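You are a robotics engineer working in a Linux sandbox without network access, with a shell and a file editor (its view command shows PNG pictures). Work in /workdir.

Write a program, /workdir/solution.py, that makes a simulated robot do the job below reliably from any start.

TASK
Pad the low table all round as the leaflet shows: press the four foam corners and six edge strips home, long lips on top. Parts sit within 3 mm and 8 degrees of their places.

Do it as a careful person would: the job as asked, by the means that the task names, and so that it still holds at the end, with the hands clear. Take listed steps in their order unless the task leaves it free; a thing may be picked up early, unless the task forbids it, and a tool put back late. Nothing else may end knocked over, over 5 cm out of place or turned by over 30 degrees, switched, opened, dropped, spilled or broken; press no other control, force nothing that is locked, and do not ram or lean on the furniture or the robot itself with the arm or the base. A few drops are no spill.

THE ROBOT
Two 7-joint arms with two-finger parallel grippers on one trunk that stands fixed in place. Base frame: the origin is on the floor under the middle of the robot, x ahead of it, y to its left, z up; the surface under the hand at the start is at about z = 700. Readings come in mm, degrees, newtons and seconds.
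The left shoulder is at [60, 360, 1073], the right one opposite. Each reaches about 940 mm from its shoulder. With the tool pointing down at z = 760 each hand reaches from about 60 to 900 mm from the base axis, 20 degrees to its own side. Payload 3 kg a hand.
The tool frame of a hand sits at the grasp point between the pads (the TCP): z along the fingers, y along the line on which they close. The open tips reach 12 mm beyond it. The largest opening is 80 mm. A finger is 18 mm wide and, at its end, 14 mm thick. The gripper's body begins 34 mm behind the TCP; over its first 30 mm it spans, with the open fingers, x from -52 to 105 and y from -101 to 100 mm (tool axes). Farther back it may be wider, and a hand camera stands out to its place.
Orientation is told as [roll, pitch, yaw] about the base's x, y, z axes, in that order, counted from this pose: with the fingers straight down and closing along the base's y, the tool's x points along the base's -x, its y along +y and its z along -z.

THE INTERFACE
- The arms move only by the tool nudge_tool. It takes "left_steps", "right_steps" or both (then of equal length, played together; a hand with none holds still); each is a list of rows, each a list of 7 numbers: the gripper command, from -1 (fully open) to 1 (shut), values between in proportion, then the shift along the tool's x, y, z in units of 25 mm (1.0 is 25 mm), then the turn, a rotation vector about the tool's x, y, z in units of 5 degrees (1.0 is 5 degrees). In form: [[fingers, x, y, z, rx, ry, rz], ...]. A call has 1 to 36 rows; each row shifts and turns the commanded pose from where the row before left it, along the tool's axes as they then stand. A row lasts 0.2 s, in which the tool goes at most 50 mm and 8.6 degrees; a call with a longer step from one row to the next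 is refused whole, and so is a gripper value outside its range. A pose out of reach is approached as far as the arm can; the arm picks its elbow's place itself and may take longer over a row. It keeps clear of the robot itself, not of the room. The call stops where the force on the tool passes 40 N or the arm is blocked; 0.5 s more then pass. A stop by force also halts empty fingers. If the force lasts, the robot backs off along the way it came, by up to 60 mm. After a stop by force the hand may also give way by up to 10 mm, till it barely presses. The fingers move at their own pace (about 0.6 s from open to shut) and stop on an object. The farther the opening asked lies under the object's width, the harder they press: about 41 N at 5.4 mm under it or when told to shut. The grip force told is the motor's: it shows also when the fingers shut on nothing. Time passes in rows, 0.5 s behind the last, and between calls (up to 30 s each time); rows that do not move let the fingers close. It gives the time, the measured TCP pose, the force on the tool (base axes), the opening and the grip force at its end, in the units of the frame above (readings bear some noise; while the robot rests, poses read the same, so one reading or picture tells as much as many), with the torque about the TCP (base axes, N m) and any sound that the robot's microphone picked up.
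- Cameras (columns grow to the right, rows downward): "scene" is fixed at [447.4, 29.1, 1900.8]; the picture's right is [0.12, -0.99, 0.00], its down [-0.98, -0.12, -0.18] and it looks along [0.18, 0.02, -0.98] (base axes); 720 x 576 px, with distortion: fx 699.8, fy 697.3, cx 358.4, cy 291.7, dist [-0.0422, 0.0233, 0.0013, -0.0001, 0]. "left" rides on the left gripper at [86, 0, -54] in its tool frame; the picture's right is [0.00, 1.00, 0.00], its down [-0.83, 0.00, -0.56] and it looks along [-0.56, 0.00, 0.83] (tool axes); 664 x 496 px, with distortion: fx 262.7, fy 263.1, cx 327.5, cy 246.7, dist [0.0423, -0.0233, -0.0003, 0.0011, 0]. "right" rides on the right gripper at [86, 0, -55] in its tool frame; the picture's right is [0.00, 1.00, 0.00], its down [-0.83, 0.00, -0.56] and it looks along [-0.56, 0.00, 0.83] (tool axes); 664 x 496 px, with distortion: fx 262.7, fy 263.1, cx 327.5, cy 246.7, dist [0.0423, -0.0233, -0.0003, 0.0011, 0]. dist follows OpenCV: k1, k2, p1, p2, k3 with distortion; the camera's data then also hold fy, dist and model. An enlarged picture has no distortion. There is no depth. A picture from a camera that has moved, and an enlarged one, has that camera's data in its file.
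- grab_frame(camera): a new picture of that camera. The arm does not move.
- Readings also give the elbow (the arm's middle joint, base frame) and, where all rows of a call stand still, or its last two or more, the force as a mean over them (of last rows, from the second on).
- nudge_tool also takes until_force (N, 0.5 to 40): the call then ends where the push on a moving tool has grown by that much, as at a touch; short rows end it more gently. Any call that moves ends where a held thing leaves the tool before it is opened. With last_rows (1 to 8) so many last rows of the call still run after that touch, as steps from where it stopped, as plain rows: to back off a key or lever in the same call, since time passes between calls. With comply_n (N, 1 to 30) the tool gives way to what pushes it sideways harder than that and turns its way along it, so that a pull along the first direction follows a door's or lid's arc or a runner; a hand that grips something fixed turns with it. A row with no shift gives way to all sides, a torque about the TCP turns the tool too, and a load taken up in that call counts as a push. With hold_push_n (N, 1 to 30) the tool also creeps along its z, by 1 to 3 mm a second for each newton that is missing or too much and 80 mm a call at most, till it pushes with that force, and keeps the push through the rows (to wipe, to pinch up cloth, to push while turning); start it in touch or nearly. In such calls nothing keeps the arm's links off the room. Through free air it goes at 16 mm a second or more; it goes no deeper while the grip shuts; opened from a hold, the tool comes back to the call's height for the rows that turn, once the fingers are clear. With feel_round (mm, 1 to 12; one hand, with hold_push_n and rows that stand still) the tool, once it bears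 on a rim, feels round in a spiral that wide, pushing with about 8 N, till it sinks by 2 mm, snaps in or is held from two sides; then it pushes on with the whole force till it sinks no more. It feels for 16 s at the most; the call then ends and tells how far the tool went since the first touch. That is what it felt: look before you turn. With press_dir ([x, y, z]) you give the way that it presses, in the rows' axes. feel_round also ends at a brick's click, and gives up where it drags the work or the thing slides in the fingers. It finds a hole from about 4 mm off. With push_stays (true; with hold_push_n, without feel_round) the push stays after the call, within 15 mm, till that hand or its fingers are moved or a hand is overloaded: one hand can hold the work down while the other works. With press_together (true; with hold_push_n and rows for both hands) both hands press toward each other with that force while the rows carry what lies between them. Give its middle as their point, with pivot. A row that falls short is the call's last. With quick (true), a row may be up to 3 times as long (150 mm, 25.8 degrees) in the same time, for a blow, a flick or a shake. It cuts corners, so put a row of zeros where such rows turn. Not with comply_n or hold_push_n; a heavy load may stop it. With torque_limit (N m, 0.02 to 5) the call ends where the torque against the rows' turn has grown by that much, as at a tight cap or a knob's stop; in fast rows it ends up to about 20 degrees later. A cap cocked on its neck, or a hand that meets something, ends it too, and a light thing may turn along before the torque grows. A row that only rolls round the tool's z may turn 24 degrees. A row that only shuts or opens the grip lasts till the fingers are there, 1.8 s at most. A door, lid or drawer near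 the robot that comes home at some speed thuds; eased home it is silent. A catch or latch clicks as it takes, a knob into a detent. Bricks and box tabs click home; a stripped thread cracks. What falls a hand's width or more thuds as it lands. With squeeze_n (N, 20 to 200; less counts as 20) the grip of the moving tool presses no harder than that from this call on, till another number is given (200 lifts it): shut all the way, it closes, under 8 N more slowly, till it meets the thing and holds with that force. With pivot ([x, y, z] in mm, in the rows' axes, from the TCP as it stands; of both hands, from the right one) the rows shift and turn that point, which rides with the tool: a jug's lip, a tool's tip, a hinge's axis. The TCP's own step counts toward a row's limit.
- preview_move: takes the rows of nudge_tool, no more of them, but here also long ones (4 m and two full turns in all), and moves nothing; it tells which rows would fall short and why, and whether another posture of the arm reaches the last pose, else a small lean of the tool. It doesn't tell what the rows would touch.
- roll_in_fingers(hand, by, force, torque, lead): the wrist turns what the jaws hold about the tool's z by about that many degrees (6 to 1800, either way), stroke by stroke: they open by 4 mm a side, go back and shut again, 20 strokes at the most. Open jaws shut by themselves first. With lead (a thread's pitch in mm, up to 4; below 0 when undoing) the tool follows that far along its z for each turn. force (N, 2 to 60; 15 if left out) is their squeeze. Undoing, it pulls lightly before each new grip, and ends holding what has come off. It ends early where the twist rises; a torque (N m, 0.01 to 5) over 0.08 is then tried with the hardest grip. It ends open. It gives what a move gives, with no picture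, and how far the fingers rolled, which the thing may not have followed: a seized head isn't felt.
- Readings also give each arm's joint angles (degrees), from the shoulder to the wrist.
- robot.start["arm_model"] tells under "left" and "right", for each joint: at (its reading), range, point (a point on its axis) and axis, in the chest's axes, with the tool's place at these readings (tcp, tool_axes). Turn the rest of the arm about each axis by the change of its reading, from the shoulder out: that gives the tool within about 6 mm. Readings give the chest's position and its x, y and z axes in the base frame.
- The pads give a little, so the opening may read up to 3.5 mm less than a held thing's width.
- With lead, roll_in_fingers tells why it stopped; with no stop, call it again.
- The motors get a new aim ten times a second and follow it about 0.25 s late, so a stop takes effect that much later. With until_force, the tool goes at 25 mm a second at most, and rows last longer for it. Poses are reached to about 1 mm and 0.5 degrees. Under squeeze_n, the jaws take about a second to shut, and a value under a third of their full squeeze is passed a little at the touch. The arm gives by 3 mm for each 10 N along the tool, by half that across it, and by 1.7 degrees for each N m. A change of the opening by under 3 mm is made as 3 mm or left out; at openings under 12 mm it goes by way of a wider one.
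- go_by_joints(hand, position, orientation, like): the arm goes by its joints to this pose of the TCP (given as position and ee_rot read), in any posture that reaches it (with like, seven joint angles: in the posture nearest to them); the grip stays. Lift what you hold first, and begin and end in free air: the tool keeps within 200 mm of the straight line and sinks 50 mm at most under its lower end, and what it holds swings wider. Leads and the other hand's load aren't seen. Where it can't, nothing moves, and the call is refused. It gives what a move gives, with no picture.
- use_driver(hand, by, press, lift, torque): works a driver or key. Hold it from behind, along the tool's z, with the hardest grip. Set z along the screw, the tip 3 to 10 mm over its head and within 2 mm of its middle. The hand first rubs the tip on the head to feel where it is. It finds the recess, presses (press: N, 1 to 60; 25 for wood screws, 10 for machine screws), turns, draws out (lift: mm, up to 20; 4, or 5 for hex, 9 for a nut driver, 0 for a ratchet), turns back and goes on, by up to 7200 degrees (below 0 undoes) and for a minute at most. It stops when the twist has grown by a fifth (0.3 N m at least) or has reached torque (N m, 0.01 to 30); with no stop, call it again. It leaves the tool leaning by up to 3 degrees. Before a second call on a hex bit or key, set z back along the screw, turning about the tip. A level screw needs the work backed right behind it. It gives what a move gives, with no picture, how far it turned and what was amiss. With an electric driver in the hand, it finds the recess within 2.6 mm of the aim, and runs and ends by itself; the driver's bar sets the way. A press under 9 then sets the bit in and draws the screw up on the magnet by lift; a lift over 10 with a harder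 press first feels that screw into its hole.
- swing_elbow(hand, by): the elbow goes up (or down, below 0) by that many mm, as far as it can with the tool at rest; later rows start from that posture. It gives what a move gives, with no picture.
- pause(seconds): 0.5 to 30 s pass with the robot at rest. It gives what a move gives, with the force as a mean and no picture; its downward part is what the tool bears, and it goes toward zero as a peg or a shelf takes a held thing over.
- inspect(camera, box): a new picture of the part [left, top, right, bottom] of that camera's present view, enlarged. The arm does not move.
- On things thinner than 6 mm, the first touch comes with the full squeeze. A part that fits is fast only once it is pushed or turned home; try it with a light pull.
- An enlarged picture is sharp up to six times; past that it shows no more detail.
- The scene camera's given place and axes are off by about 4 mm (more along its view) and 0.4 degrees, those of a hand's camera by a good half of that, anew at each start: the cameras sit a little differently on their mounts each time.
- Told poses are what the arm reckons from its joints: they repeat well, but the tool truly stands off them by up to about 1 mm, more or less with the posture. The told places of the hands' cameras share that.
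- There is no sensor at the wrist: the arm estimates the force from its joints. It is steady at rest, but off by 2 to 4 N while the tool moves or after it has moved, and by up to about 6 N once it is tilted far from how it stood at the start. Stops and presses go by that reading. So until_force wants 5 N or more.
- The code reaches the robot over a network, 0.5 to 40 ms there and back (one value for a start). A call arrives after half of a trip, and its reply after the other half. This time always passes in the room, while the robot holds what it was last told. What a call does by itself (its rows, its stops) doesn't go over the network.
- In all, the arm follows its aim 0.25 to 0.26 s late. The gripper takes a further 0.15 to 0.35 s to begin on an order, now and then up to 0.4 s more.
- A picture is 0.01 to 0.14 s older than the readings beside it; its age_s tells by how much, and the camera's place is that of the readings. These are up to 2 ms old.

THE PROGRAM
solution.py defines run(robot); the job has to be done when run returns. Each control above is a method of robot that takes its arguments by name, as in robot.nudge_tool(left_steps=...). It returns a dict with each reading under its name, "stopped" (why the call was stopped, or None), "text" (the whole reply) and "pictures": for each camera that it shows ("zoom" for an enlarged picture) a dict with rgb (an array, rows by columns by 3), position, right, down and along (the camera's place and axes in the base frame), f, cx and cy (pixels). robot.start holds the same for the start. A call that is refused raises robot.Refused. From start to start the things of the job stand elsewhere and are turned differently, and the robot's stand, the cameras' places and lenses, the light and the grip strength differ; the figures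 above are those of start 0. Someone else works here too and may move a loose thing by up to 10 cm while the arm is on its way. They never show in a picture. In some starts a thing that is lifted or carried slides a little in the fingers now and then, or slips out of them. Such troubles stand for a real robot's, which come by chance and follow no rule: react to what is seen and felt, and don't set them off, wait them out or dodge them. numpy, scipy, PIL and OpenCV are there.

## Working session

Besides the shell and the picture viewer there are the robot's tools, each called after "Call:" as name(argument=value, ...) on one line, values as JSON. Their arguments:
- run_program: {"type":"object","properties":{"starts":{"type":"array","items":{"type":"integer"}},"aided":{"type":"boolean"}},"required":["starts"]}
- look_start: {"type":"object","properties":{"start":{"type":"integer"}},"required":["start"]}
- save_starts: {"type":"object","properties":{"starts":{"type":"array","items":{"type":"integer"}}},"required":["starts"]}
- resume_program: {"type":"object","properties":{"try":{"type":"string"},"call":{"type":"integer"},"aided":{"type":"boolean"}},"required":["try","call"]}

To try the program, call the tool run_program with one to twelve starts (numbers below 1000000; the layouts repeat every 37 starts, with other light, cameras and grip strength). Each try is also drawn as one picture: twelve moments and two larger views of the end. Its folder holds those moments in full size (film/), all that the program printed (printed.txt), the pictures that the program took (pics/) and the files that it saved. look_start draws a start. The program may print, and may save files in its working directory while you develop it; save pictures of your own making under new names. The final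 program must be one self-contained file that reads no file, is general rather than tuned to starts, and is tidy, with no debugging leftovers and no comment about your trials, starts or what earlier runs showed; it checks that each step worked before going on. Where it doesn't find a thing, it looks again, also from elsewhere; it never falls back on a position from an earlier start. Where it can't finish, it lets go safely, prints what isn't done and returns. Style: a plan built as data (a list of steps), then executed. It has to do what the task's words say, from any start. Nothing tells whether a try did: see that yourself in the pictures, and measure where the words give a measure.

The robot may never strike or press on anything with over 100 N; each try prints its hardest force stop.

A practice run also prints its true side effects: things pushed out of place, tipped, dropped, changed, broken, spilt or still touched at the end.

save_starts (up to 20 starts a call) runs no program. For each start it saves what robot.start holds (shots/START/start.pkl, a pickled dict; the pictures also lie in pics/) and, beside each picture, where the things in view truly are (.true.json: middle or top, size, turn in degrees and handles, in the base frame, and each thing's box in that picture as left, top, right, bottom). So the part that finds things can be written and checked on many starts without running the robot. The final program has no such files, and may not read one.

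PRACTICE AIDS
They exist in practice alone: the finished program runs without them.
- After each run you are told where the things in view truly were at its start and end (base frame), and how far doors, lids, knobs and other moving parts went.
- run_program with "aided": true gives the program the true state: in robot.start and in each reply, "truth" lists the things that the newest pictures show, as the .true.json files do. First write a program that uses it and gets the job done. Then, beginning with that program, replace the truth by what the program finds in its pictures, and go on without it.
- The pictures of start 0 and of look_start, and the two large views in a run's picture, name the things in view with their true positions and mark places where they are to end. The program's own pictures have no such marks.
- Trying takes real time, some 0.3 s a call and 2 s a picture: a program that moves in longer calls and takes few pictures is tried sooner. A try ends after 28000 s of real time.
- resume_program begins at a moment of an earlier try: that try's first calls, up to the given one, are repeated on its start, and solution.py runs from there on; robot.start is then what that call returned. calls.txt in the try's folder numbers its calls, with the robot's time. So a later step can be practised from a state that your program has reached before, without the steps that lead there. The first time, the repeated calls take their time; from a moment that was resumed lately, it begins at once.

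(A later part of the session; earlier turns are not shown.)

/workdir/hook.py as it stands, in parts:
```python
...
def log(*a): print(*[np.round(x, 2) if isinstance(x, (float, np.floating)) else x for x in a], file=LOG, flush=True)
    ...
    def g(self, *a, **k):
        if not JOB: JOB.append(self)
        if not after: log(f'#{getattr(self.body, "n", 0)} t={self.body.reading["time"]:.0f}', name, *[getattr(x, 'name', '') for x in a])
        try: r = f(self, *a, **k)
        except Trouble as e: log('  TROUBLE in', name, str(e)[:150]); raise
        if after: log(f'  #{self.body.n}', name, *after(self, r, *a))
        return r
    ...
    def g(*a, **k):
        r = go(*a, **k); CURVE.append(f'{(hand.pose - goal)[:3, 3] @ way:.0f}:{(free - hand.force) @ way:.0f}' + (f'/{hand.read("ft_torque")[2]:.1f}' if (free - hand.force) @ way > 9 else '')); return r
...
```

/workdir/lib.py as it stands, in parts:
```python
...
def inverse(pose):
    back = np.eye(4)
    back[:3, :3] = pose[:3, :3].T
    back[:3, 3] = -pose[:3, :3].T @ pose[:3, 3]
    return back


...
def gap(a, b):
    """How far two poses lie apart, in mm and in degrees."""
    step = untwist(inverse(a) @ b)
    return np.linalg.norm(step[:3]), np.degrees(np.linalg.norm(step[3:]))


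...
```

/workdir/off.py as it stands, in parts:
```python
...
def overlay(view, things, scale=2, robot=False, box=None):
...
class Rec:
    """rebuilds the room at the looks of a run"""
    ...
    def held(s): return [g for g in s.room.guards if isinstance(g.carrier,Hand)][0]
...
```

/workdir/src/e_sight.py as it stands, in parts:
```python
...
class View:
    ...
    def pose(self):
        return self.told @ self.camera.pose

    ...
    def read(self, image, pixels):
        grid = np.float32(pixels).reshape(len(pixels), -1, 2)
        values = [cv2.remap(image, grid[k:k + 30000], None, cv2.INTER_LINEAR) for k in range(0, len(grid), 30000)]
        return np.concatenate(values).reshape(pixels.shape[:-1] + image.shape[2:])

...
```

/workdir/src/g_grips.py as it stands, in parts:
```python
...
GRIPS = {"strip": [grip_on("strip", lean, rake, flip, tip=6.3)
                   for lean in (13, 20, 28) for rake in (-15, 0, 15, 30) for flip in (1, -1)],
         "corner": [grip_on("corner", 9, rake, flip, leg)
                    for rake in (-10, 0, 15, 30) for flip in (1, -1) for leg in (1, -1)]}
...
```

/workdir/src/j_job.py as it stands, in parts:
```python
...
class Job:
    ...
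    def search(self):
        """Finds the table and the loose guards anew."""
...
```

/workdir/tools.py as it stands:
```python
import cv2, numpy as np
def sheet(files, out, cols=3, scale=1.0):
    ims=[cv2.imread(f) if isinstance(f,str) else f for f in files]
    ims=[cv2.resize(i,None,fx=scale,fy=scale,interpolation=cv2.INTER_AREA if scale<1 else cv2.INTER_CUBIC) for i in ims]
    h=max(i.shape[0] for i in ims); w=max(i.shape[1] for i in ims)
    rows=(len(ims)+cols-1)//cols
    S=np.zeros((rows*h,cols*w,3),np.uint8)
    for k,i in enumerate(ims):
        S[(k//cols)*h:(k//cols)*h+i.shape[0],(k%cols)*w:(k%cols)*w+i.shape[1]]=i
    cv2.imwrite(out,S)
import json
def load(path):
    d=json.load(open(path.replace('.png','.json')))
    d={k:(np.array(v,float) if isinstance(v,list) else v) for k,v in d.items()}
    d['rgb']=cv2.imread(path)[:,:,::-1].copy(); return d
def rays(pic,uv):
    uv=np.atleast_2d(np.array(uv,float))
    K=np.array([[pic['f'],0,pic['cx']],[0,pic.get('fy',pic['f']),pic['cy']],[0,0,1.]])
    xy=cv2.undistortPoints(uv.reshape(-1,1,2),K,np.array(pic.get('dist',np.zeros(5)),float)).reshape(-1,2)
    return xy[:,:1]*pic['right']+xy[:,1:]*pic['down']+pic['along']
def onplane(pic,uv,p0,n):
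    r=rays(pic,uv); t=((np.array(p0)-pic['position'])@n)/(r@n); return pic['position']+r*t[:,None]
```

View /workdir/pics/a.png

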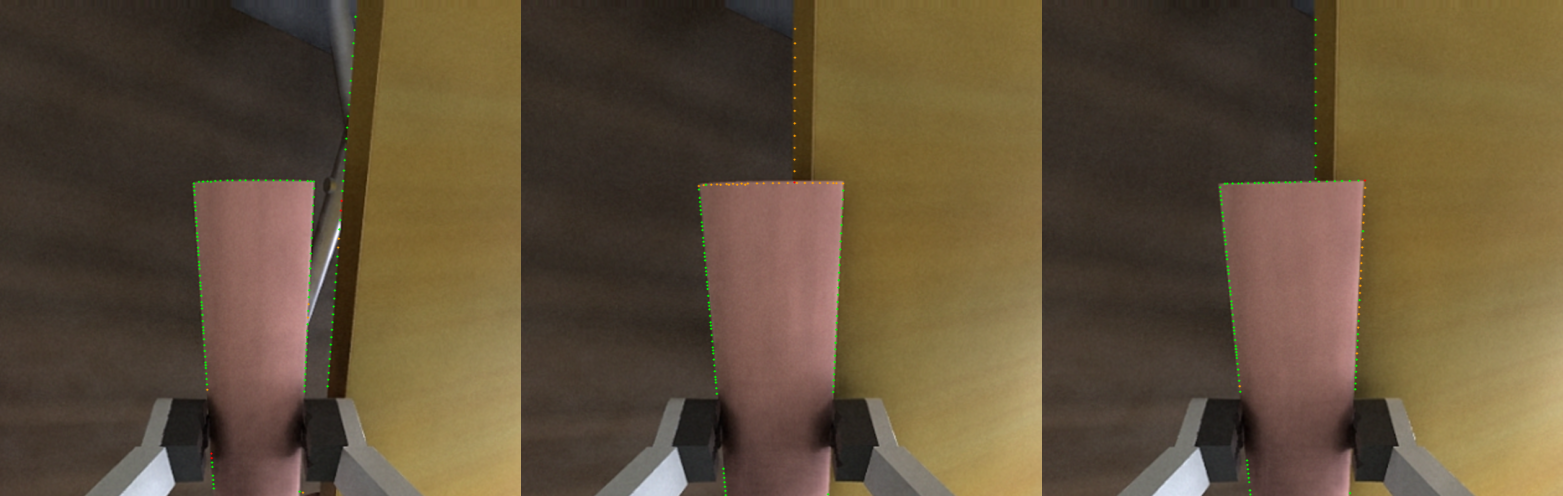

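```bash
cd /workdir; f(){ sed -n "/^#$2 /,/^#$3 /p" runs/025_start$1/log.txt | grep -v 'stopped.*as much\|hold_table' | sed 's/moved \[[^]]*\] //' | cut -c1-${4:-200}; }; echo == 1; f 1 24 86 260; echo == 10; grep -n '^#' runs/025_start10/log.txt | cut -c1-60 | tr '\n' ';'; echo; grep -v 'stopped.*as much\|hold_table\|fit table\|both' runs/025_start10/log.txt | sed 's/moved \[[^]]*\] //' | cut -c1-250 | head -60
```

```text
== 1
#24 t=77 pad one corner of the first long side
  #24 choose left [566.6 399.2 731.5] grip 0
  #26 fit corner None ok 0.96 98 err [-1.7  0.7 -0.5] dyaw -0.2 tilt 0.8/90 
  #28 fit table None ok 0.98 170 err [-0.9 -0.8  1.3] dyaw 0.3 tilt 3.0/3 
  #34 fit corner None ok 0.97 219 err [-1.9  0.8 -1.4] dyaw -0.1 tilt 0.5/90 
  #46 fit corner left ok 0.82 80 err [-2.5  1.2 -1.1] dyaw -0.4 tilt 3.4/88 open 55.7 3.3N
  #46 fit table None ok 0.98 157 err [ 0.2 -0.6  0.2] dyaw 0.3 tilt 2.8/3 
  #48 fit corner left ok 0.91 98 err [-2.4  1.9 -1.5] dyaw 0.0 tilt 2.9/88 open 55.7 2.7N
  #48 fit table None ok 0.97 230 err [ 0.4 -0.7  0.1] dyaw 0.3 tilt 2.9/3 
  #53 fit corner left ok 0.91 82 err [-2.3  1.  -0.8] dyaw 0.1 tilt 2.3/88 open 66.9 35.8N
  #53 fit table None ok 0.97 292 err [ 0.5 -0.7  0.1] dyaw 0.3 tilt 2.9/3 
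  #59 fit corner left ok 0.97 93 err [-2.6  1.3 -1.4] dyaw -0.5 tilt 2.9/88 open 66.9 36.1N
  #59 fit table None ok 0.93 338 err [ 0.6 -0.6  0.1] dyaw 0.3 tilt 3.0/3 
  #65 fit corner left ok 0.96 92 err [-1.9  1.1 -0.9] dyaw -0.5 tilt 3.0/88 open 66.6 36.0N
  #65 fit table None ok 0.92 388 err [ 0.7 -0.6  0. ] dyaw 0.3 tilt 3.0/3 
  #67 rest_on_top dz -0.74 [ 1.3 -0.2  2.1]
  #85 push_home False past 6.02 F -21.47 [19.3 -9.3  1.8] hold [-12.6   2.   26.3] curve -12:4 -13:6 -12:10/0.3 -12:14/0.3 -10:15/0.3 -9:15/0.3 -8:18/0.3 -7:19/0.1 -6:21/0.1 -5:22/0.1 -3:19/0.5 -2:23/0.2 -0:21/0.2 0:23/0.0 2:21/-0.1 3:24/0.0 4:21/-0.0 6:21/-0.
  TROUBLE in pad the corner has not snapped on
#86 t=153 recover
== 10
1:#0 t=0 survey;4:#10 t=21 bring_within_reach;13:#24 t=80 pad one corner of the first long side;22:#42 t=108 recover;23:#47 t=113 search;25:#51 t=123 pad one corner of the first long side;35:#70 t=157 recover;36:#75 t=162 search;38:#79 t=171 pad one corner of the first long side;60:#131 t=242 pad the other corner of the first long side;83:#198 t=321 recover;85:#203 t=326 pad the other corner of the first long side;103:#256 t=376 recover;105:#261 t=380 pad the other corner of the first long side;122:#307 t=426 recover;123:#312 t=431 pad the other corner of the first long side;
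#0 t=0 survey
  #10 survey [ 0.  -0.7  0.2 -0.5  0.1  0.1] [-1.9 -1.2 -2.9 -0.1  0.1 -0.1] 10 [646.5 154.  849.3] err [0.3 0.8 2.2] dyaw -0.3 tilt 3.3/3
#10 t=21 bring_within_reach
#24 t=80 pad one corner of the first long side
  #24 choose left [669.  551.6 728.1] grip 0
  #26 fit corner None ok 0.98 94 err [0.1 0.4 0.5] dyaw -0.5 tilt 0.4/90 
  #34 fit corner None ok 0.96 216 err [0.1 0.4 0.8] dyaw -0.3 tilt 0.5/90 
    #42 stopped in row 3 (left hand): the held thing left the tool; the commanded pose is now the measured one [] [-1.6, 0.5, 0.9] [-8.2, -5.5, 27.3]
  TROUBLE in pad stopped in row 3 (left hand): the held thing left the tool; the commanded pose is now the measured one
#42 t=108 recover
#47 t=113 search
#51 t=123 pad one corner of the first long side
  #51 choose left [664.2 551.2 729.5] grip 0
  #53 fit corner None ok 0.99 96 err [-0.1  0.3  0.9] dyaw -0.7 tilt 0.3/90 
  #61 fit corner None ok 0.96 214 err [-0.   0.3  0.7] dyaw -0.5 tilt 0.7/90 
    #67 stopped in row 1 (left hand): the held thing left the tool; the commanded pose is now the measured one [] [-2.6, 2.3, 2.6] [-7.3, -6.8, 27.2]
    #70 stopped in row 3 (left hand): the held thing left the tool; the commanded pose is now the measured one [] [0.5, 0.6, 1.2] [-6.2, -5.9, 26.2]
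  TROUBLE in pad stopped in row 3 (left hand): the held thing left the tool; the commanded pose is now the measured one
#70 t=157 recover
#75 t=162 search
#79 t=171 pad one corner of the first long side
  #79 choose left [670.5 456.  729.1] grip 0
  #81 fit corner None ok 0.97 96 err [-0.2  0.6  0.9] dyaw -0.4 tilt 0.3/90 
  #89 fit corner None ok 0.97 222 err [-0.2  0.7  0.7] dyaw -0.2 tilt 0.5/90 
  #100 fit corner left ok 0.82 83 err [-0.2  0.7  0.4] dyaw 0.7 tilt 3.3/88 open 55.8 4.2N
  #102 fit corner left ok 0.86 90 err [-1.2  1.5  0.4] dyaw 0.4 tilt 4.0/88 open 55.8 4.5N
  #108 fit corner left ok 0.98 96 err [0.4 0.7 0.9] dyaw 0.1 tilt 2.1/89 open 66.3 26.9N
  #113 fit corner left ok 0.97 97 err [-0.1  0.9  1.6] dyaw -0.4 tilt 2.8/88 open 66.3 27.0N
  #118 fit corner left ok 0.97 96 err [0.7 0.5 1.2] dyaw -0.5 tilt 2.8/88 open 66.3 27.0N
  #120 rest_on_top dz 0.08 [-2.2  0.2  2.9]
    #128  ['heard: snap'] [5.2, -5.0, 4.0] [-5.9, -4.7, 27.2]
  #128 push_home True past -0.82 F -7.19 [ 5.2 -5.   4. ] hold [-5.9 -4.7 27.2] curve -9:2 -8:3 -7:2 -6:3 -3:2 -3:2 -2:3 -1:8
  #131 fit corner table ok 0.98 108 err [0.4 0.5 0.6] dyaw -0.6 tilt 2.6/88 
#131 t=242 pad the other corner of the first long side
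  #131 choose right [ 665.1 -203.6  734.7] grip 6
  #135 fit corner None ok 0.97 77 err [-0.1  0.8  0.6] dyaw -0.1 tilt 0.7/90 
  #143 fit corner None ok 0.95 174 err [ 0.5 -0.1  0.1] dyaw -0.0 tilt 0.8/90 
    #149 stopped in row 1 (right hand): the held thing left the tool; the commanded pose is now the measured one [] [-9.8, 1.1, 25.9] [0.1, -0.6, 1.0]
  #155 fit corner right ok 0.99 103 err [ 3.6 -1.  -1.7] dyaw 0.6 tilt 5.5/94 open 56.1 4.3N
  #157 fit corner right ok 0.97 98 err [ 3.1 -0.7 -1.5] dyaw -0.3 tilt 3.0/91 open 56.1 3.8N
  #163 fit corner right ok 0.97 104 err [ 2.2 -0.7 -0.4] dyaw -0.6 tilt 2.3/92 open 66.3 26.5N
  #168 fit corner right ok 1.00 106 err [ 1.8 -0.2  0.2] dyaw -1.1 tilt 3.3/94 open 66.3 27.4N
  #172 fit corner right ok 1.00 108 err [ 2.  -0.6  0.2] dyaw -0.5 tilt 2.8/94 open 66.3 26.8N
  #176 rest_on_top dz -2.42 [-0.2  0.7  2.4]
  #197 push_home False past 4.63 F -9.7 [-5.6 -8.2  6.1] hold [-4.6  1.1 26.9] curve -22:0 -20:2 -18:2 -17:0 -17:3 -15:4 -14:4 -12:4 -12:8 -12:8 -10:10/-0.4 -9:11/-0.5 -8:12/-0.4 -8:15/-0.4 -4:9 -2:7 -1:9 1:9/-0.3 3:7 4:9 5:9/-0.4
  TROUBLE in pad the corner has not snapped on
#198 t=321 recover
    #199 stopped in row 2 (left hand): the force on the tool passed its limit at 54 N (the readings are from after the  [] [-1.1, -0.1, 2.1] [-1.0, 2.5, 0.5]
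#203 t=326 pad the other corner of the first long side
  #211 fit corner right ok 0.95 98 err [ 2.3 -0.6 -1.1] dyaw -0.9 tilt 0.6/92 open 66.0 27.1N
  #213 fit corner right ok 0.95 100 err [ 1.9 -0.7 -0.2] dyaw -0.5 tilt 3.4/93 open 66.0 27.3N
  #219 fit corner right ok 0.96 100 err [ 2.   0.  -0.5] dyaw -0.7 tilt 2.9/94 open 66.0 27.5N
  #225 fit corner right ok 0.92 93 err [0.6 0.2 1.1] dyaw -1.4 tilt 2.6/96 open 65.0 27.0N
  #230 fit corner right ok 0.94 96 err [2.2 0.1 0.7] dyaw -2.2 tilt 4.3/96 open 65.0 27.2N
  #234 rest_on_top dz -2.36 [ 1.  -0.1  2. ]
  #255 push_home False past 4.93 F -16.31 [-12.7 -11.7  13. ] hold [-2.8  2.6 24.5] curve -19:0 -19:2 -18:5 -16:4 -15:4 -13:5 -13:9 -12:8 -11:10/-0.3 -10:11/-0.4 -9:14/-0.5 -6:7 -5:10/-0.3 -4:10/-0.3 -3:11/-0.2 -3:12/-0.1 -1:12/-0.1 -0:13/-0.1 1:14/-
  TROUBLE in pad the corner has not snapped on
#256 t=376 recover
    #257 stopped in row 2 (left hand): the force on the tool passed its limit at 61 N (the readings are from after the  [] [-2.8, 0.3, -0.4] [-1.0, 0.4, 0.3]
#261 t=380 pad the other corner of the first long side
```

```bash
cd /workdir; for s in 3 5 6 8 9 11 13; do echo "== $s"; grep -v 'stopped.*as much\|hold_table\|fit table\|both' runs/025_start$s/log.txt | sed 's/moved \[[^]]*\] //; s/the commanded pose.*one//' | grep -B3 -A0 'TROUBLE.*\(left the tool\|not in the fingers\)' | cut -c1-170; done
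```

```text
== 3
  #26 fit corner None ok 0.99 80 err [-1.8 -1.  -0.5] dyaw 0.6 tilt 0.7/90 
  #34 fit corner None ok 0.95 204 err [-1.6 -0.8  0.2] dyaw 0.1 tilt 0.2/90 
    #42 stopped in row 1 (right hand): the held thing left the tool;  [] [-10.4, 4.2, 27.1] [-0.3, 0.9, -0.1]
  TROUBLE in pad stopped in row 1 (right hand): the held thing left the tool; 
--
  #88 fit corner None ok 0.90 86 err [-0.8 -0.5 -0. ] dyaw 0.5 tilt 1.9/90 
  #96 fit corner None ok 0.87 201 err [-1.1 -0.6  0.5] dyaw 0.1 tilt 0.3/90 
    #101 stopped in row 4 (left hand): the held thing left the tool;  [] [1.2, -1.4, -0.9] [-8.4, -7.0, 26.7]
  TROUBLE in pad stopped in row 4 (left hand): the held thing left the tool; 
--
    #596 stopped in row 2 (right hand): the force on the tool passed its limit at 58 N (the readings are from after the [] [-3.6, 1.1, 1.7] [1.3, 0.0, 0.7]
#600 t=861 pad one strip of the second long side
    #601 stopped in row 5 (left hand): the held thing left the tool;  [] [-3.1, -0.5, 2.9] [0.3, -0.8, 0.2]
  TROUBLE in pad stopped in row 5 (left hand): the held thing left the tool; 
== 5
  #26 fit corner None ok 0.92 73 err [-1.4  1.3  1.3] dyaw -0.5 tilt 0.4/90 
  #34 fit corner None ok 0.93 200 err [-1.9  1.5  0.8] dyaw -0.3 tilt 0.3/90 
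    #40 stopped in row 3 (left hand): the held thing left the tool;  [] [-0.6, -1.8, 0.7] [-6.5, -7.3, 26.5]
  TROUBLE in pad stopped in row 3 (left hand): the held thing left the tool; 
--
  #159 fit strip None ok 0.76 71 err [-0.7 -0.   0.5] dyaw -0.3 tilt 1.6/90 
  #167 fit strip None ok 0.72 163 err [-0.3  0.6 -2.3] dyaw 0.8 tilt 3.3/90 
    #173 stopped in row 1 (left hand): the held thing left the tool;  [] [-0.9, -1.2, 3.8] [-4.3, -7.2, 25.8]
  TROUBLE in pad the strip is not in the fingers
== 6
  #79 fit corner None ok 0.99 74 err [-0.3 -1.6  0.7] dyaw -0.1 tilt 0.4/90 
  #89 fit corner None ok 0.86 151 err [ 0.8 -0.9 -0.3] dyaw 0.1 tilt 0.8/90 
    #97 stopped in row 1 (right hand): the held thing left the tool;  [] [-4.9, 4.0, 25.5] [-0.5, -1.4, -1.2]
  TROUBLE in pad stopped in row 1 (right hand): the held thing left the tool; 
== 8
  #107 fit corner None ok 0.89 210 err [-1.1 -0.8 -0.1] dyaw -0.0 tilt 0.5/90 
  #119 fit corner left ok 0.86 101 err [-1.3 -2.4 -0.9] dyaw -1.2 tilt 5.6/95 open 55.8 3.6N
    #120 stopped in row 5 (left hand): the held thing left the tool;  [] [-0.7, -1.4, 2.0] [-1.7, -8.2, 27.7]
  TROUBLE in pad stopped in row 5 (left hand): the held thing left the tool; 
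== 9
#303 t=379 recover
#308 t=384 pad one strip of the first long side
    #309 stopped in row 2 (right hand): the held thing left the tool;  [] [-2.3, 0.3, -1.2] [0.8, -1.3, 1.1]
  TROUBLE in pad stopped in row 2 (right hand): the held thing left the tool; 
== 11
  #74 fit corner None ok 0.97 77 err [-1.3  0.  -0.3] dyaw -0.2 tilt 0.4/90 
  #77 fit corner None ok 0.90 176 err [-0.8 -0.5  0.3] dyaw -0.1 tilt 0.8/90 
    #84 stopped in row 6 (right hand): the held thing left the tool;  ['heard: thud'] [-8.6, 2.2, 28.1] [0.2, -0.1, -1.1]
  TROUBLE in pad stopped in row 6 (right hand): the held thing left the tool; 
== 13
  #370 fit strip None ok 0.87 108 err [ 1.6  3.  -1.9] dyaw -0.1 tilt 2.0/90 
  #380 fit strip None ok 0.72 202 err [0.8 0.2 0.2] dyaw -0.2 tilt 2.4/90 
    #383 stopped in row 1 (left hand): the held thing left the tool;  [] [-0.7, -0.7, 2.6] [-7.7, -4.8, 27.8]
  TROUBLE in pad the strip is not in the fingers
```

```bash
cd /workdir; cat > t21.py <<'EOF'
import re,glob
for d in sorted(glob.glob('runs/025_*'),key=lambda s:int(s.split('start')[1])):
    L=open(d+'/log.txt').read().splitlines(); g=None; f=None; t0=None
    for l in L:
        m=re.search(r'choose (\w+).* grip (\d+)',l)
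        if m: g=m.group(1)[0]+m.group(2); t0=None
        m=re.search(r'fit (\w+) (left|right) \w+ .*err (\[.*\]) dyaw (\S+) tilt (\S+)/(\d+) open (\S+) (\S+)N',l)
        if m:
            f=m.groups(); t0=t0 or f[5]
        m=re.search(r'rest_on_top dz (\S+)',l)
        if m: dz=m.group(1)
        m=re.search(r'push_home (\w+) .*curve (.*)',l)
        if m:
            c=[x.split('/')[0].split(':') for x in m.group(2).split()]; c=[(float(a),float(b)) for a,b in c]
            at=lambda d:max([b for a,b in c if a<=d],default=0)
            print(d.split('start')[1],f[0][0],g,m.group(1)[0],'err',re.sub(r' +',' ',f[2]),f[3],'tilt',t0,f[5],f[7]+'N','dz',dz,'F@-12,-9,-5,end',at(-12),at(-9),at(-5),c[-1])
EOF
python3 t21.py
```

```text
1 c l0 F err [-1.9 1.1 -0.9] -0.5 tilt 88 88 36.0N dz -0.74 F@-12,-9,-5,end 14.0 15.0 22.0 (6.0, 21.0)
1 c l0 T err [-2.5 1.3 -0.9] 0.4 tilt 88 88 35.9N dz -0.67 F@-12,-9,-5,end 0 12.0 14.0 (2.0, 16.0)
1 c r10 T err [ 0.8 -0.2 1. ] -0.5 tilt 93 94 36.0N dz 0.18 F@-12,-9,-5,end 9.0 10.0 17.0 (2.0, 13.0)
3 c r7 T err [-1.4 -1.3 0.7] -0.1 tilt 89 88 24.3N dz -1.13 F@-12,-9,-5,end 0 2.0 4.0 (-2.0, 7.0)
3 c l3 T err [-1.7 0.7 1.1] 0.6 tilt 93 92 24.0N dz -1.09 F@-12,-9,-5,end 0 3.0 4.0 (-0.0, 10.0)
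3 s r13 T err [-0.5 -0.5 1.9] -0.3 tilt 89 90 24.0N dz -0.41 F@-12,-9,-5,end 0 4.0 4.0 (-1.0, 11.0)
3 s r13 T err [-0.5 -0.3 2.6] 0.1 tilt 90 91 24.3N dz -0.58 F@-12,-9,-5,end 5.0 6.0 8.0 (-2.0, 9.0)
3 c l5 T err [1.6 0.1 1. ] 1.1 tilt 88 89 23.7N dz -1.58 F@-12,-9,-5,end 4.0 11.0 11.0 (1.0, 8.0)
3 c r4 T err [-1. 0.7 0.3] 0.1 tilt 93 92 23.7N dz -1.37 F@-12,-9,-5,end 0 3.0 3.0 (-2.0, 7.0)
3 s l2 T err [-0.2 -1. 3.8] -0.3 tilt 85 85 22.3N dz 0.94 F@-12,-9,-5,end 0 6.0 6.0 (-0.0, 10.0)
3 s r11 T err [-0.8 0.7 1.8] 0.1 tilt 93 94 24.3N dz -1.15 F@-12,-9,-5,end 0 2.0 2.0 (0.0, 4.0)
4 c r7 T err [-0.3 -1.8 1. ] 0.0 tilt 89 88 44.5N dz 0.76 F@-12,-9,-5,end 0 1.0 2.0 (-1.0, 2.0)
4 c r10 T err [ 1.5 -0.6 -0.2] -0.6 tilt 91 94 44.9N dz -0.38 F@-12,-9,-5,end 0 10.0 12.0 (1.0, 6.0)
4 s r13 F err [-0.5 -1. 3.5] -0.3 tilt 93 99 29.0N dz 1.68 F@-12,-9,-5,end 11.0 12.0 14.0 (-1.0, 24.0)
4 s r13 F err [-1.2 -0.5 3.5] 0.4 tilt 93 104 25.5N dz 0.72 F@-12,-9,-5,end 13.0 13.0 26.0 (-3.0, 28.0)
4 s r13 F err [-1.1 -0.5 4.1] 0.1 tilt 93 106 24.7N dz 0.63 F@-12,-9,-5,end 12.0 12.0 25.0 (-4.0, 28.0)
5 c l4 T err [-1. 0.7 1.7] -0.1 tilt 85 85 25.2N dz -0.8 F@-12,-9,-5,end 0 5.0 5.0 (-1.0, 7.0)
5 c r7 T err [-1.8 -1. 1.4] 0.1 tilt 86 86 24.7N dz 0.71 F@-12,-9,-5,end 0 6.0 6.0 (-2.0, 4.0)
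5 s l2 T err [0.5 0.5 3.2] 0.0 tilt 85 86 24.4N dz -0.68 F@-12,-9,-5,end 0 5.0 7.0 (-0.0, 10.0)
5 s r3 T err [-0.6 -0.8 3. ] -0.4 tilt 84 83 23.2N dz 0.22 F@-12,-9,-5,end 0 2.0 2.0 (-1.0, 3.0)
6 c r7 T err [-0.6 -1. -0.6] 0.2 tilt 89 89 24.3N dz 0.86 F@-12,-9,-5,end 0 11.0 11.0 (-1.0, 1.0)
6 c r10 T err [ 0.8 -0.3 0.4] -0.5 tilt 96 95 24.1N dz -1.47 F@-12,-9,-5,end 10.0 14.0 14.0 (1.0, 6.0)
6 s r13 F err [-1.7 -0.7 3.8] -0.1 tilt 94 102 21.3N dz -1.01 F@-12,-9,-5,end 8.0 12.0 23.0 (-3.0, 27.0)
6 s r13 F err [-1.5 -0.6 4. ] 0.1 tilt 94 105 17.3N dz -1.33 F@-12,-9,-5,end 8.0 8.0 27.0 (-4.0, 28.0)
6 s r13 F err [-1.8 -0.5 4.2] -0.3 tilt 94 114 13.6N dz 2.54 F@-12,-9,-5,end 13.0 14.0 28.0 (-5.0, 28.0)
6 s r13 F err [-2.5 0.2 4.4] 0.2 tilt 94 114 12.5N dz 3.1 F@-12,-9,-5,end 11.0 11.0 27.0 (-4.0, 29.0)
7 c r6 T err [-0. -0.9 0.4] -1.0 tilt 90 90 33.8N dz -1.16 F@-12,-9,-5,end 7.0 15.0 15.0 (2.0, 8.0)
7 c r3 T err [-2.2 0.4 0.7] -0.1 tilt 94 92 34.4N dz -0.43 F@-12,-9,-5,end 3.0 3.0 6.0 (-1.0, 8.0)
7 s r13 T err [-1.7 1.2 2.6] -0.4 tilt 90 92 33.8N dz -1.15 F@-12,-9,-5,end 0 4.0 7.0 (-0.0, 10.0)
8 c r10 T err [ 0.2 -1.2 0.1] -0.7 tilt 94 96 41.7N dz -2.69 F@-12,-9,-5,end 5.0 12.0 14.0 (1.0, 18.0)
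8 c l3 T err [0.2 0.1 0.4] 0.2 tilt 95 93 39.7N dz -0.26 F@-12,-9,-5,end 10.0 10.0 10.0 (-0.0, 3.0)
8 s l3 T err [ 0.4 -0.4 2.9] 0.4 tilt 97 95 40.4N dz 0.09 F@-12,-9,-5,end 0 4.0 7.0 (0.0, 7.0)
9 c r3 T err [-1. -0.8 0.7] -0.2 tilt 89 88 24.6N dz -0.45 F@-12,-9,-5,end 0 3.0 4.0 (-0.0, 7.0)
9 c r6 F err [ 2. -2.2 0.4] -0.2 tilt 92 94 24.7N dz -2.85 F@-12,-9,-5,end 13.0 13.0 13.0 (3.0, 5.0)
9 c r6 F err [ 1.6 -0.9 0.7] -0.6 tilt 92 94 24.6N dz -0.53 F@-12,-9,-5,end 11.0 20.0 26.0 (1.0, 20.0)
9 c r6 T err [ 1.8 -1.1 0.5] -0.6 tilt 92 94 25.1N dz -2.33 F@-12,-9,-5,end 6.0 14.0 15.0 (3.0, 16.0)
9 s r13 F err [-1.2 -0.9 4.5] 0.4 tilt 94 99 15.8N dz 1.06 F@-12,-9,-5,end 0 7.0 16.0 (3.0, 27.0)
10 c l0 T err [0.7 0.5 1.2] -0.5 tilt 88 88 27.0N dz 0.08 F@-12,-9,-5,end 0 2.0 3.0 (-1.0, 8.0)
10 c r6 F err [ 2. -0.6 0.2] -0.5 tilt 94 94 26.8N dz -2.42 F@-12,-9,-5,end 8.0 11.0 15.0 (5.0, 9.0)
10 c r6 F err [2.2 0.1 0.7] -2.2 tilt 94 96 27.2N dz -2.36 F@-12,-9,-5,end 9.0 14.0 14.0 (5.0, 16.0)
10 c r6 F err [1.3 0.5 0.7] -0.7 tilt 94 95 27.0N dz -0.84 F@-12,-9,-5,end 9.0 9.0 9.0 (6.0, 14.0)
10 c r6 F err [1.4 0.1 0.9] -1.1 tilt 94 94 26.4N dz -0.94 F@-12,-9,-5,end 0 13.0 16.0 (9.0, 17.0)
11 c r3 T err [-2.1 -0.9 0.4] -0.2 tilt 88 88 34.9N dz -0.48 F@-12,-9,-5,end 0 0 2.0 (-2.0, 5.0)
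11 c r6 T err [ 1.2 -1.3 0.1] -0.6 tilt 93 94 35.5N dz -0.49 F@-12,-9,-5,end 0 5.0 10.0 (0.0, 9.0)
11 s r13 F err [-2.7 0.4 4.6] -0.2 tilt 93 101 20.4N dz 0.85 F@-12,-9,-5,end 13.0 13.0 26.0 (-4.0, 27.0)
11 s r13 F err [-2.1 -0.1 4.1] 0.3 tilt 93 106 20.7N dz 0.55 F@-12,-9,-5,end 0 -9.0 6.0 (7.0, -15.0)
11 s r11 T err [-1.3 0.9 3.1] 0.6 tilt 90 93 23.6N dz 1.19 F@-12,-9,-5,end 12.0 12.0 12.0 (-2.0, 9.0)
11 s r13 T err [-0.9 -0.2 2.5] 0.4 tilt 89 91 23.7N dz -0.21 F@-12,-9,-5,end 0 6.0 6.0 (-2.0, 9.0)
11 c l5 T err [ 0.6 1.2 -0. ] 1.1 tilt 89 90 34.4N dz -1.5 F@-12,-9,-5,end 6.0 11.0 13.0 (2.0, 9.0)
13 c r3 T err [-1.1 -1.5 1.4] -0.6 tilt 88 89 34.0N dz -0.81 F@-12,-9,-5,end 0 3.0 4.0 (-1.0, 9.0)
13 c r6 T err [ 0.6 -0.7 0.8] -0.6 tilt 94 94 34.4N dz -1.8 F@-12,-9,-5,end 4.0 13.0 16.0 (3.0, 8.0)
13 s r13 T err [-0.4 0.1 3.3] 0.2 tilt 90 92 31.3N dz 0.92 F@-12,-9,-5,end 0 3.0 3.0 (-1.0, 10.0)
13 s r13 T err [-0.3 -0.1 2.9] 0.3 tilt 89 90 33.6N dz 0.46 F@-12,-9,-5,end 0 1.0 3.0 (-2.0, 5.0)
13 c l4 T err [0. 0.5 1.5] 0.0 tilt 88 88 34.2N dz -0.79 F@-12,-9,-5,end 0 5.0 5.0 (-1.0, 6.0)
13 c l9 T err [0.6 0.7 0.7] 0.2 tilt 91 92 34.4N dz -4.24 F@-12,-9,-5,end 6.0 6.0 6.0 (2.0, 9.0)
14 c l4 F err [-1.1 0.4 0.4] -0.3 tilt 87 85 27.3N dz 1.21 F@-12,-9,-5,end 8.0 18.0 25.0 (4.0, 4.0)
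14 c l4 F err [-1.6 1.1 0.1] 0.1 tilt 87 85 27.2N dz 0.78 F@-12,-9,-5,end 0 17.0 21.0 (6.0, 5.0)
14 c l4 T err [-1.6 0.3 1.1] 0.1 tilt 87 86 27.3N dz 1.24 F@-12,-9,-5,end 0 15.0 17.0 (1.0, 11.0)
14 c r6 F err [-0.8 -0.2 0.7] -1.3 tilt 88 87 26.9N dz -2.87 F@-12,-9,-5,end 26.0 26.0 26.0 (-5.0, 3.0)
14 c r6 F err [-0.1 -0.1 0.1] -0.9 tilt 88 87 26.7N dz -2.06 F@-12,-9,-5,end 20.0 20.0 20.0 (-5.0, 8.0)
14 c r6 F err [-0.6 -0.1 -0.1] -1.2 tilt 88 88 27.3N dz -2.3 F@-12,-9,-5,end 9.0 15.0 15.0 (1.0, 19.0)
```

```bash
cd /workdir; grep -B2 'passed its limit' runs/025_start*/log.txt | grep -v TROUBLE | sed 's/runs\/025_//; s/\/log.txt//; s/the force on the tool passed its limit//; s/(the readings.*the *//; s/moved \[[^]]*\] //' | cut -c1-150; sed -n '225,232p' runs/025_start4/calls.txt
```

```text
start1-#195 t=277 recover
start1:    #196 stopped in row 2 (left hand):  at 40 N [] [0.2, -2.0, 0.3] [-0.1, 0.9, 2.4]
--
start1-  #240 fit strip right ok 0.87 119 err [0.6 1.  3.2] dyaw -0.2 tilt 2.8/89 open 33.6 23.4N
start1-  #240 fit table None ok 0.68 348 err [1.3 1.3 1.9] dyaw -0.5 tilt 2.9/3 
start1:    #241 stopped in row 3 (left hand):  at 40 N [] [-0.2, -0.9, -0.1] [0.3, -0.7, 1.8]
--
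start10-#198 t=321 recover
start10:    #199 stopped in row 2 (left hand):  at 54 N [] [-1.1, -0.1, 2.1] [-1.0, 2.5, 0.5]
--
start10-#256 t=376 recover
start10:    #257 stopped in row 2 (left hand):  at 61 N [] [-2.8, 0.3, -0.4] [-1.0, 0.4, 0.3]
--
start10-  #342 rest_on_top dz -0.94 [-2.  -1.1  2. ]
start10-  #358 push_home False past 8.89 F -16.21 [-13.9 -10.5  10.1] hold [ 0.1  4.  26. ] curve -11:9/-0.4 -10:13/-0.5 -9:13/-0.4 -8:12/-0.3 -7:16/-
start10:    #359 stopped in row 7 (left hand):  at 40 N [] [-2.4, -2.2, 1.6] [-1.8, 1.2, -0.4]
--
start11-  #229 fit table None ok 0.60 398 err [ 1.3 -0.7 -0.6] dyaw -0.3 tilt 3.3/3 
start11-  #232 rest_on_top dz 0.55 [-6.7 11.7  2.4]
start11:    #245 stopped in row 2 (left hand):  at 40 N [] [-2.0, 0.8, 3.2] [-2.7, 1.8, -6.0]
--
start13-  #299 choose left [568.8 303.7 730.4] grip 9
start13-  #301 fit corner None ok 0.97 70 err [2.6 0.2 0.5] dyaw 0.1 tilt 0.2/90 
start13:    #302 stopped in row 2 (right hand):  at 41 N [] [0.0, 1.6, -0.4] [0.4, -1.0, 0.4]
--
start14-  #55 fit table None ok 0.93 400 err [ 1.3 -0.2  0.3] dyaw -0.2 tilt 6.3/6 
start14-  #56 rest_on_top dz 1.21 [-1.7 -0.9  2.7]
start14:    #69 stopped in row 2 (right hand):  at 40 N [] [1.5, -1.8, -0.4] [-1.0, -0.3, 4.1]
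--
start14-  #106 fit table None ok 0.97 414 err [ 0.6 -0.7  0.3] dyaw -0.5 tilt 6.1/6 
start14-  #107 rest_on_top dz 0.78 [0.4 0.7 2.8]
start14:    #119 stopped in row 2 (right hand):  at 40 N [] [0.3, -0.2, -0.8] [-0.2, 0.6, 3.0]
--
start14-  #214 rest_on_top dz -2.87 [2.1 1.6 2. ]
start14-    #215 stopped in row 9 (right hand): the force on the tool changed by as much as was asked; the commanded pose now l [] [-8.1, 4.6, 27.7] [
start14:    #230 stopped in row 2 (left hand):  at 42 N [] [-3.9, 2.5, 8.1] [-1.2, -2.0, 4.6]
--
start14-  #272 rest_on_top dz -2.06 [-0.8 -2.6  2.4]
start14-    #273 stopped in row 7 (right hand): the force on the tool changed by as much as was asked; the commanded pose now l [] [-6.3, 2.4, 27.5] [
start14:    #282 stopped in row 2 (left hand):  at 40 N [] [1.0, -0.2, -2.8] [-3.9, -1.4, 2.0]
--
start14-#351 t=410 recover
start14:    #352 stopped in row 2 (left hand):  at 40 N [] [-0.9, -0.6, 1.3] [-1.4, -3.2, 3.3]
start14-#356 t=415 pad the other corner of the first long side
start14-  #359 fit table None ok 0.51 95 err [ 42.8  22.9 -25.6] dyaw -9.5 tilt 6.0/16 
start14:    #360 stopped in row 4 (left hand):  at 42 N [] [-0.3, 0.2, -0.5] [-0.4, -2.2, -2.2]
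--
start3-#84 t=152 pad the other corner of the first long side
start3-  #84 choose left [666.7 400.9 732.1] grip 3
start3:    #85 stopped in row 2 (left hand):  at 54 N [] [-0.5, -2.3, 1.4] [0.3, 0.5, 0.1]
--
start3-#595 t=856 recover
start3:    #596 stopped in row 2 (right hand):  at 58 N [] [-3.6, 1.1, 1.7] [1.3, 0.0, 0.7]
--
start3-  #608 fit table None ok 0.90 308 err [ 1.4 -0.9  1.1] dyaw 0.5 tilt 2.9/3 
start3-    #610 stopped in row 3 (left hand): the held thing left the tool; the commanded pose is now the measured one [] [-3.1, 0.1, 2.0] [1.2, -0.2,
start3:    #611 stopped in row 3 (right hand):  at 41 N [] [-3.2, 0.1, 2.1] [0.3, -1.1, 2.5]
--
start4-#229 t=315 recover
start4:    #230 stopped in row 2 (left hand):  at 40 N [] [1.8, -0.5, 1.4] [1.0, 3.1, 3.2]
--
start5-#89 t=161 recover
start5:    #90 stopped in row 2 (left hand):  at 54 N [] [1.1, -2.7, 1.8] [-2.0, -0.1, 0.3]
--
start6-#212 t=296 recover
start6:    #213 stopped in row 2 (left hand):  at 77 N [] [-3.7, -1.1, 1.7] [-2.6, -0.6, -0.5]
--
start6-#261 t=348 recover
start6:    #262 stopped in row 2 (left hand):  at 59 N [] [0.1, 0.2, -1.0] [-2.0, -2.5, -0.4]
--
start7-  #189 choose right [ 783.5 -355.9  733.4] grip 8
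start7-  #191 fit strip None ok 0.94 136 err [-0.2  1.   2.4] dyaw -0.3 tilt 2.6/90 
start7:    #192 stopped in row 2 (left hand):  at 40 N [] [-0.3, -0.8, 0.4] [0.6, 1.5, -0.7]
--
start8-  #153 rest_on_top dz -0.26 [-2.2  1.5  4.1]
start8-    #154 stopped in row 3 (left hand): the force on the tool changed by as much as was asked; the commanded pose now li [] [-0.8, -1.7, 1.0] [-
start8:    #166 stopped in row 2 (right hand):  at 53 N [] [-0.8, -0.4, 3.2] [0.1, 0.0, -0.1]
--
start9-  #108 rest_on_top dz -2.85 [-0.4  0.5  4. ]
start9-    #109 stopped in row 7 (right hand): the force on the tool changed by as much as was asked; the commanded pose now l [] [-10.1, 3.1, 26.8] [
start9:    #116 stopped in row 2 (left hand):  at 40 N [] [-2.3, -1.6, -0.3] [1.3, -0.2, -0.8]
225 310.3 s nudge_tool
226 311.2 s nudge_tool
227 312.2 s nudge_tool
228 313.1 s nudge_tool
229 315.2 s nudge_tool
230 316.1 s nudge_tool
231 317.0 s nudge_tool
232 318.0 s pause
```

```bash
cd /workdir; cat > t20.py <<'EOF'
from off import *
import sys
ims=[]
for a in sys.argv[1:]:
    run,ns=a.split(':'); r=Rec(glob.glob(f'runs/{run}')[0])
    for n in map(int,ns.split(',')):
        v=r.at(n)
        nxt=[k for k in r.R if k>n]
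        if nxt and 0: pass
        ims+=[overlay(v,r.room.things,2,False)]
sheet(ims,'pics/a.png',min(3,len(ims)) if len(ims)!=4 else 2,0.4 if len(ims)>4 or len(ims)==3 else .6)
EOF
python3 t20.py 025_start5:159,167 025_start13:370,380; grep -A3 'choose left' runs/025_start13/log.txt | tail -5 | cut -c1-200
```

```text
--
  #368 choose left [661.7 364.2 734. ] grip 0
  #370 fit strip None ok 0.87 108 moved [ 2.3  2.1 -3.8  0.2 -0.3  0.2] err [ 1.6  3.  -1.9] dyaw -0.1 tilt 2.0/90 
  #374 fit table None ok 0.91 448 moved [ 1.5 -1.1 -0.7 -0.5 -0.1 -0.1] err [ 0.  -0.4  2.3] dyaw 0.3 tilt 3.3/3 
    #376 stopped in row 15 (right hand): the force on the tool changed by as much as was asked; the commanded pose now  [] [0.0, -1.6, 1.1] [0.9, -0.9, -0.4]
```

View /workdir/pics/a.png

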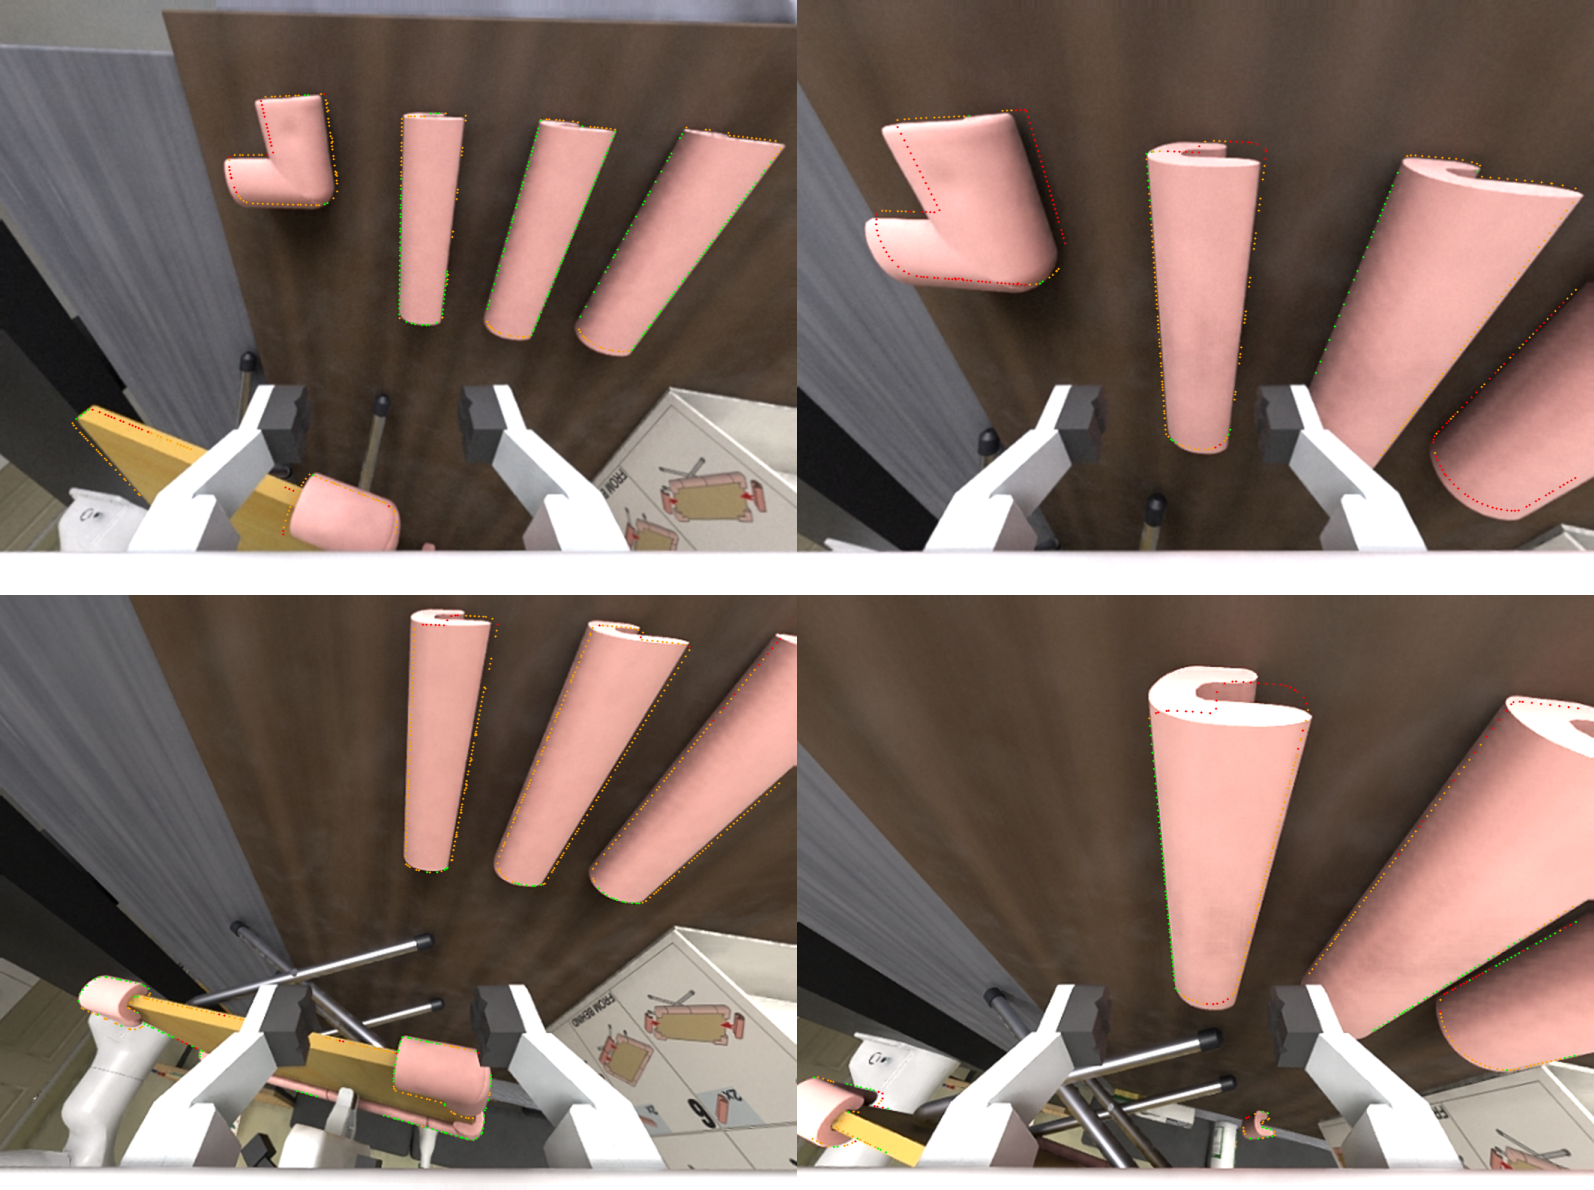

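```bash
cd /workdir; cat > t22.py <<'EOF'
from off import *
import sys
def truth(R,n,name,p):
    c=[t for t in R[n]['reading']['truth'] if name in t['name'] and 'size' in t and 'foam' in t['name']]
    return min(c,key=lambda t:np.linalg.norm(np.array(t['centre'])-p))
for run in sorted(glob.glob('runs/025_*')):
    r=Rec(run); R=r.R; N=sorted(R); out=[]
    for n,m in zip(N,N[1:]):
        h=[t for t in R[m]['things'] if t[2] in('left','right')]
        h0=[t for t in R[n]['things'] if t[2] in('left','right')]
        if not h0:
            if out: print(run[9:],*out); out=[]
            continue
        if not h or h[0][0]!='corner' or R[n]['hand']!=h[0][2]: continue
        r.b.reading=R[n]['reading']; P=r.H[h[0][2]].pose@h[0][1]
        t=truth(R,n,'corner',P[:3,3]); g=min(range(16),key=lambda k:sum(gap(inverse(GRIPS['corner'][k].pose),h[0][1])))
        if not out: out=[h[0][2][0]+str(g),n]
        if len(out)<7: out.append('%.1f/%d'%(90+np.degrees(np.arcsin(P[2,0])),t['tilt']))
EOF
python3 t22.py | sort -k2,2
```

```text
start1 l0 46 87.0/88 87.8/88 88.2/88 87.8/88 87.7/88
start10 l0 100 86.7/88 86.6/88 87.9/89 87.4/88
start3 l3 139 92.3/93 92.1/93 92.8/93 92.3/92
start8 l3 119 93.9/95 98.4/99 93.4/93 94.6/94 93.3/93
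start13 l4 264 87.6/88 88.4/88 87.6/88 88.2/88
start14 l4 43 85.8/87 85.7/87 86.1/86 85.8/86 85.3/85
start5 l4 50 83.7/85 84.7/86 86.8/87 85.3/85
start3 l5 319 89.5/88 88.3/86 85.0/86 87.6/89
start13 l9 323 93.5/91 93.5/90 89.5/89 92.5/92
start1 r10 153 93.4/93 94.2/92 89.1/90 92.4/94
start4 r10 99 94.5/91 93.0/90 88.5/90 91.9/93
start6 r10 107 96.6/96 92.7/92 89.3/92 91.8/95
start8 r10 46 94.6/94 94.4/93 91.0/92 93.3/95
start11 r3 45 87.9/88 87.1/88 89.0/89 87.6/88
start13 r3 46 86.8/88 88.0/89 88.1/89 88.2/89
start7 r3 95 93.2/94 92.5/93 92.9/93 92.4/93
start9 r3 44 88.0/89 91.4/92 89.8/90 88.2/88
start3 r4 381 91.8/93 92.4/93 93.4/93 92.5/92
start11 r6 112 92.8/93 91.8/92 91.5/93 92.5/94
start13 r6 92 94.8/94 92.6/92 90.2/92 91.7/94
start7 r6 46 90.1/90 87.9/87 87.0/88 87.2/89
start9 r6 87 93.8/92 91.9/90 90.0/91 92.4/94 92.4/94
start3 r7 52 88.6/89 88.4/89 89.6/90 87.9/88
start4 r7 46 88.7/89 88.9/89 88.3/89 88.1/88
start5 r7 123 84.9/86 87.6/89 87.2/88 87.0/87
start6 r7 46 89.1/89 88.6/89 88.8/90 88.7/89
```

```bash
cd /workdir; cat > t20.py <<'EOF'
from off import *
import sys
ims=[]; box=eval(sys.argv[1]); 
for a in sys.argv[2:]:
    run,ns=a.split(':'); r=Rec(glob.glob(f'runs/{run}')[0])
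    for n in map(int,ns.split(',')):
        v=r.at(n); nxt=[k for k in r.R if k>n]
        if nxt and any(isinstance(g.carrier,Hand) for g in r.room.guards):
            T=r.R[nxt[0]]['things']
            if any(t[2] in('left','right') for t in T): r.held().pose=[t for t in T if t[2] in('left','right')][0][1]
        ims+=[overlay(v,r.room.things,3,False,box)]
c=min(3,len(ims)) if len(ims)!=4 else 2
sheet(ims,'pics/a.png',c,1560/c/ims[0].shape[1])
EOF
python3 -c "
from off import *
for s,a,b in ((13,92,112),(4,99,116),(4,46,70)):
    r=Rec(f'runs/025_start{s}'); print([n for n in r.R if a<=n<b])"; python3 t20.py "(150,30,510,390)" 025_start13:103 025_start4:108,60
```

```text
[92, 94, 97, 101, 103]
[99, 101, 105, 110, 112]
[46, 48, 54, 60, 66]Traceback (most recent call last):
  File "/workdir/t20.py", line 7, in <module>
    v=r.at(n); nxt=[k for k in r.R if k>n]
  File "/workdir/off.py", line 55, in at
    v=s.view(n); T=s.R[n]['things']; room=s.room
  File "/workdir/off.py", line 51, in view
    r=s.R[n]; s.b.reading=r['reading']; h=s.H[r['hand']]
      ~~~^^^
KeyError: 108
```

```bash
cd /workdir; python3 t20.py "(150,30,510,390)" 025_start13:101 025_start4:110,60
```

```text
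(no output)
```

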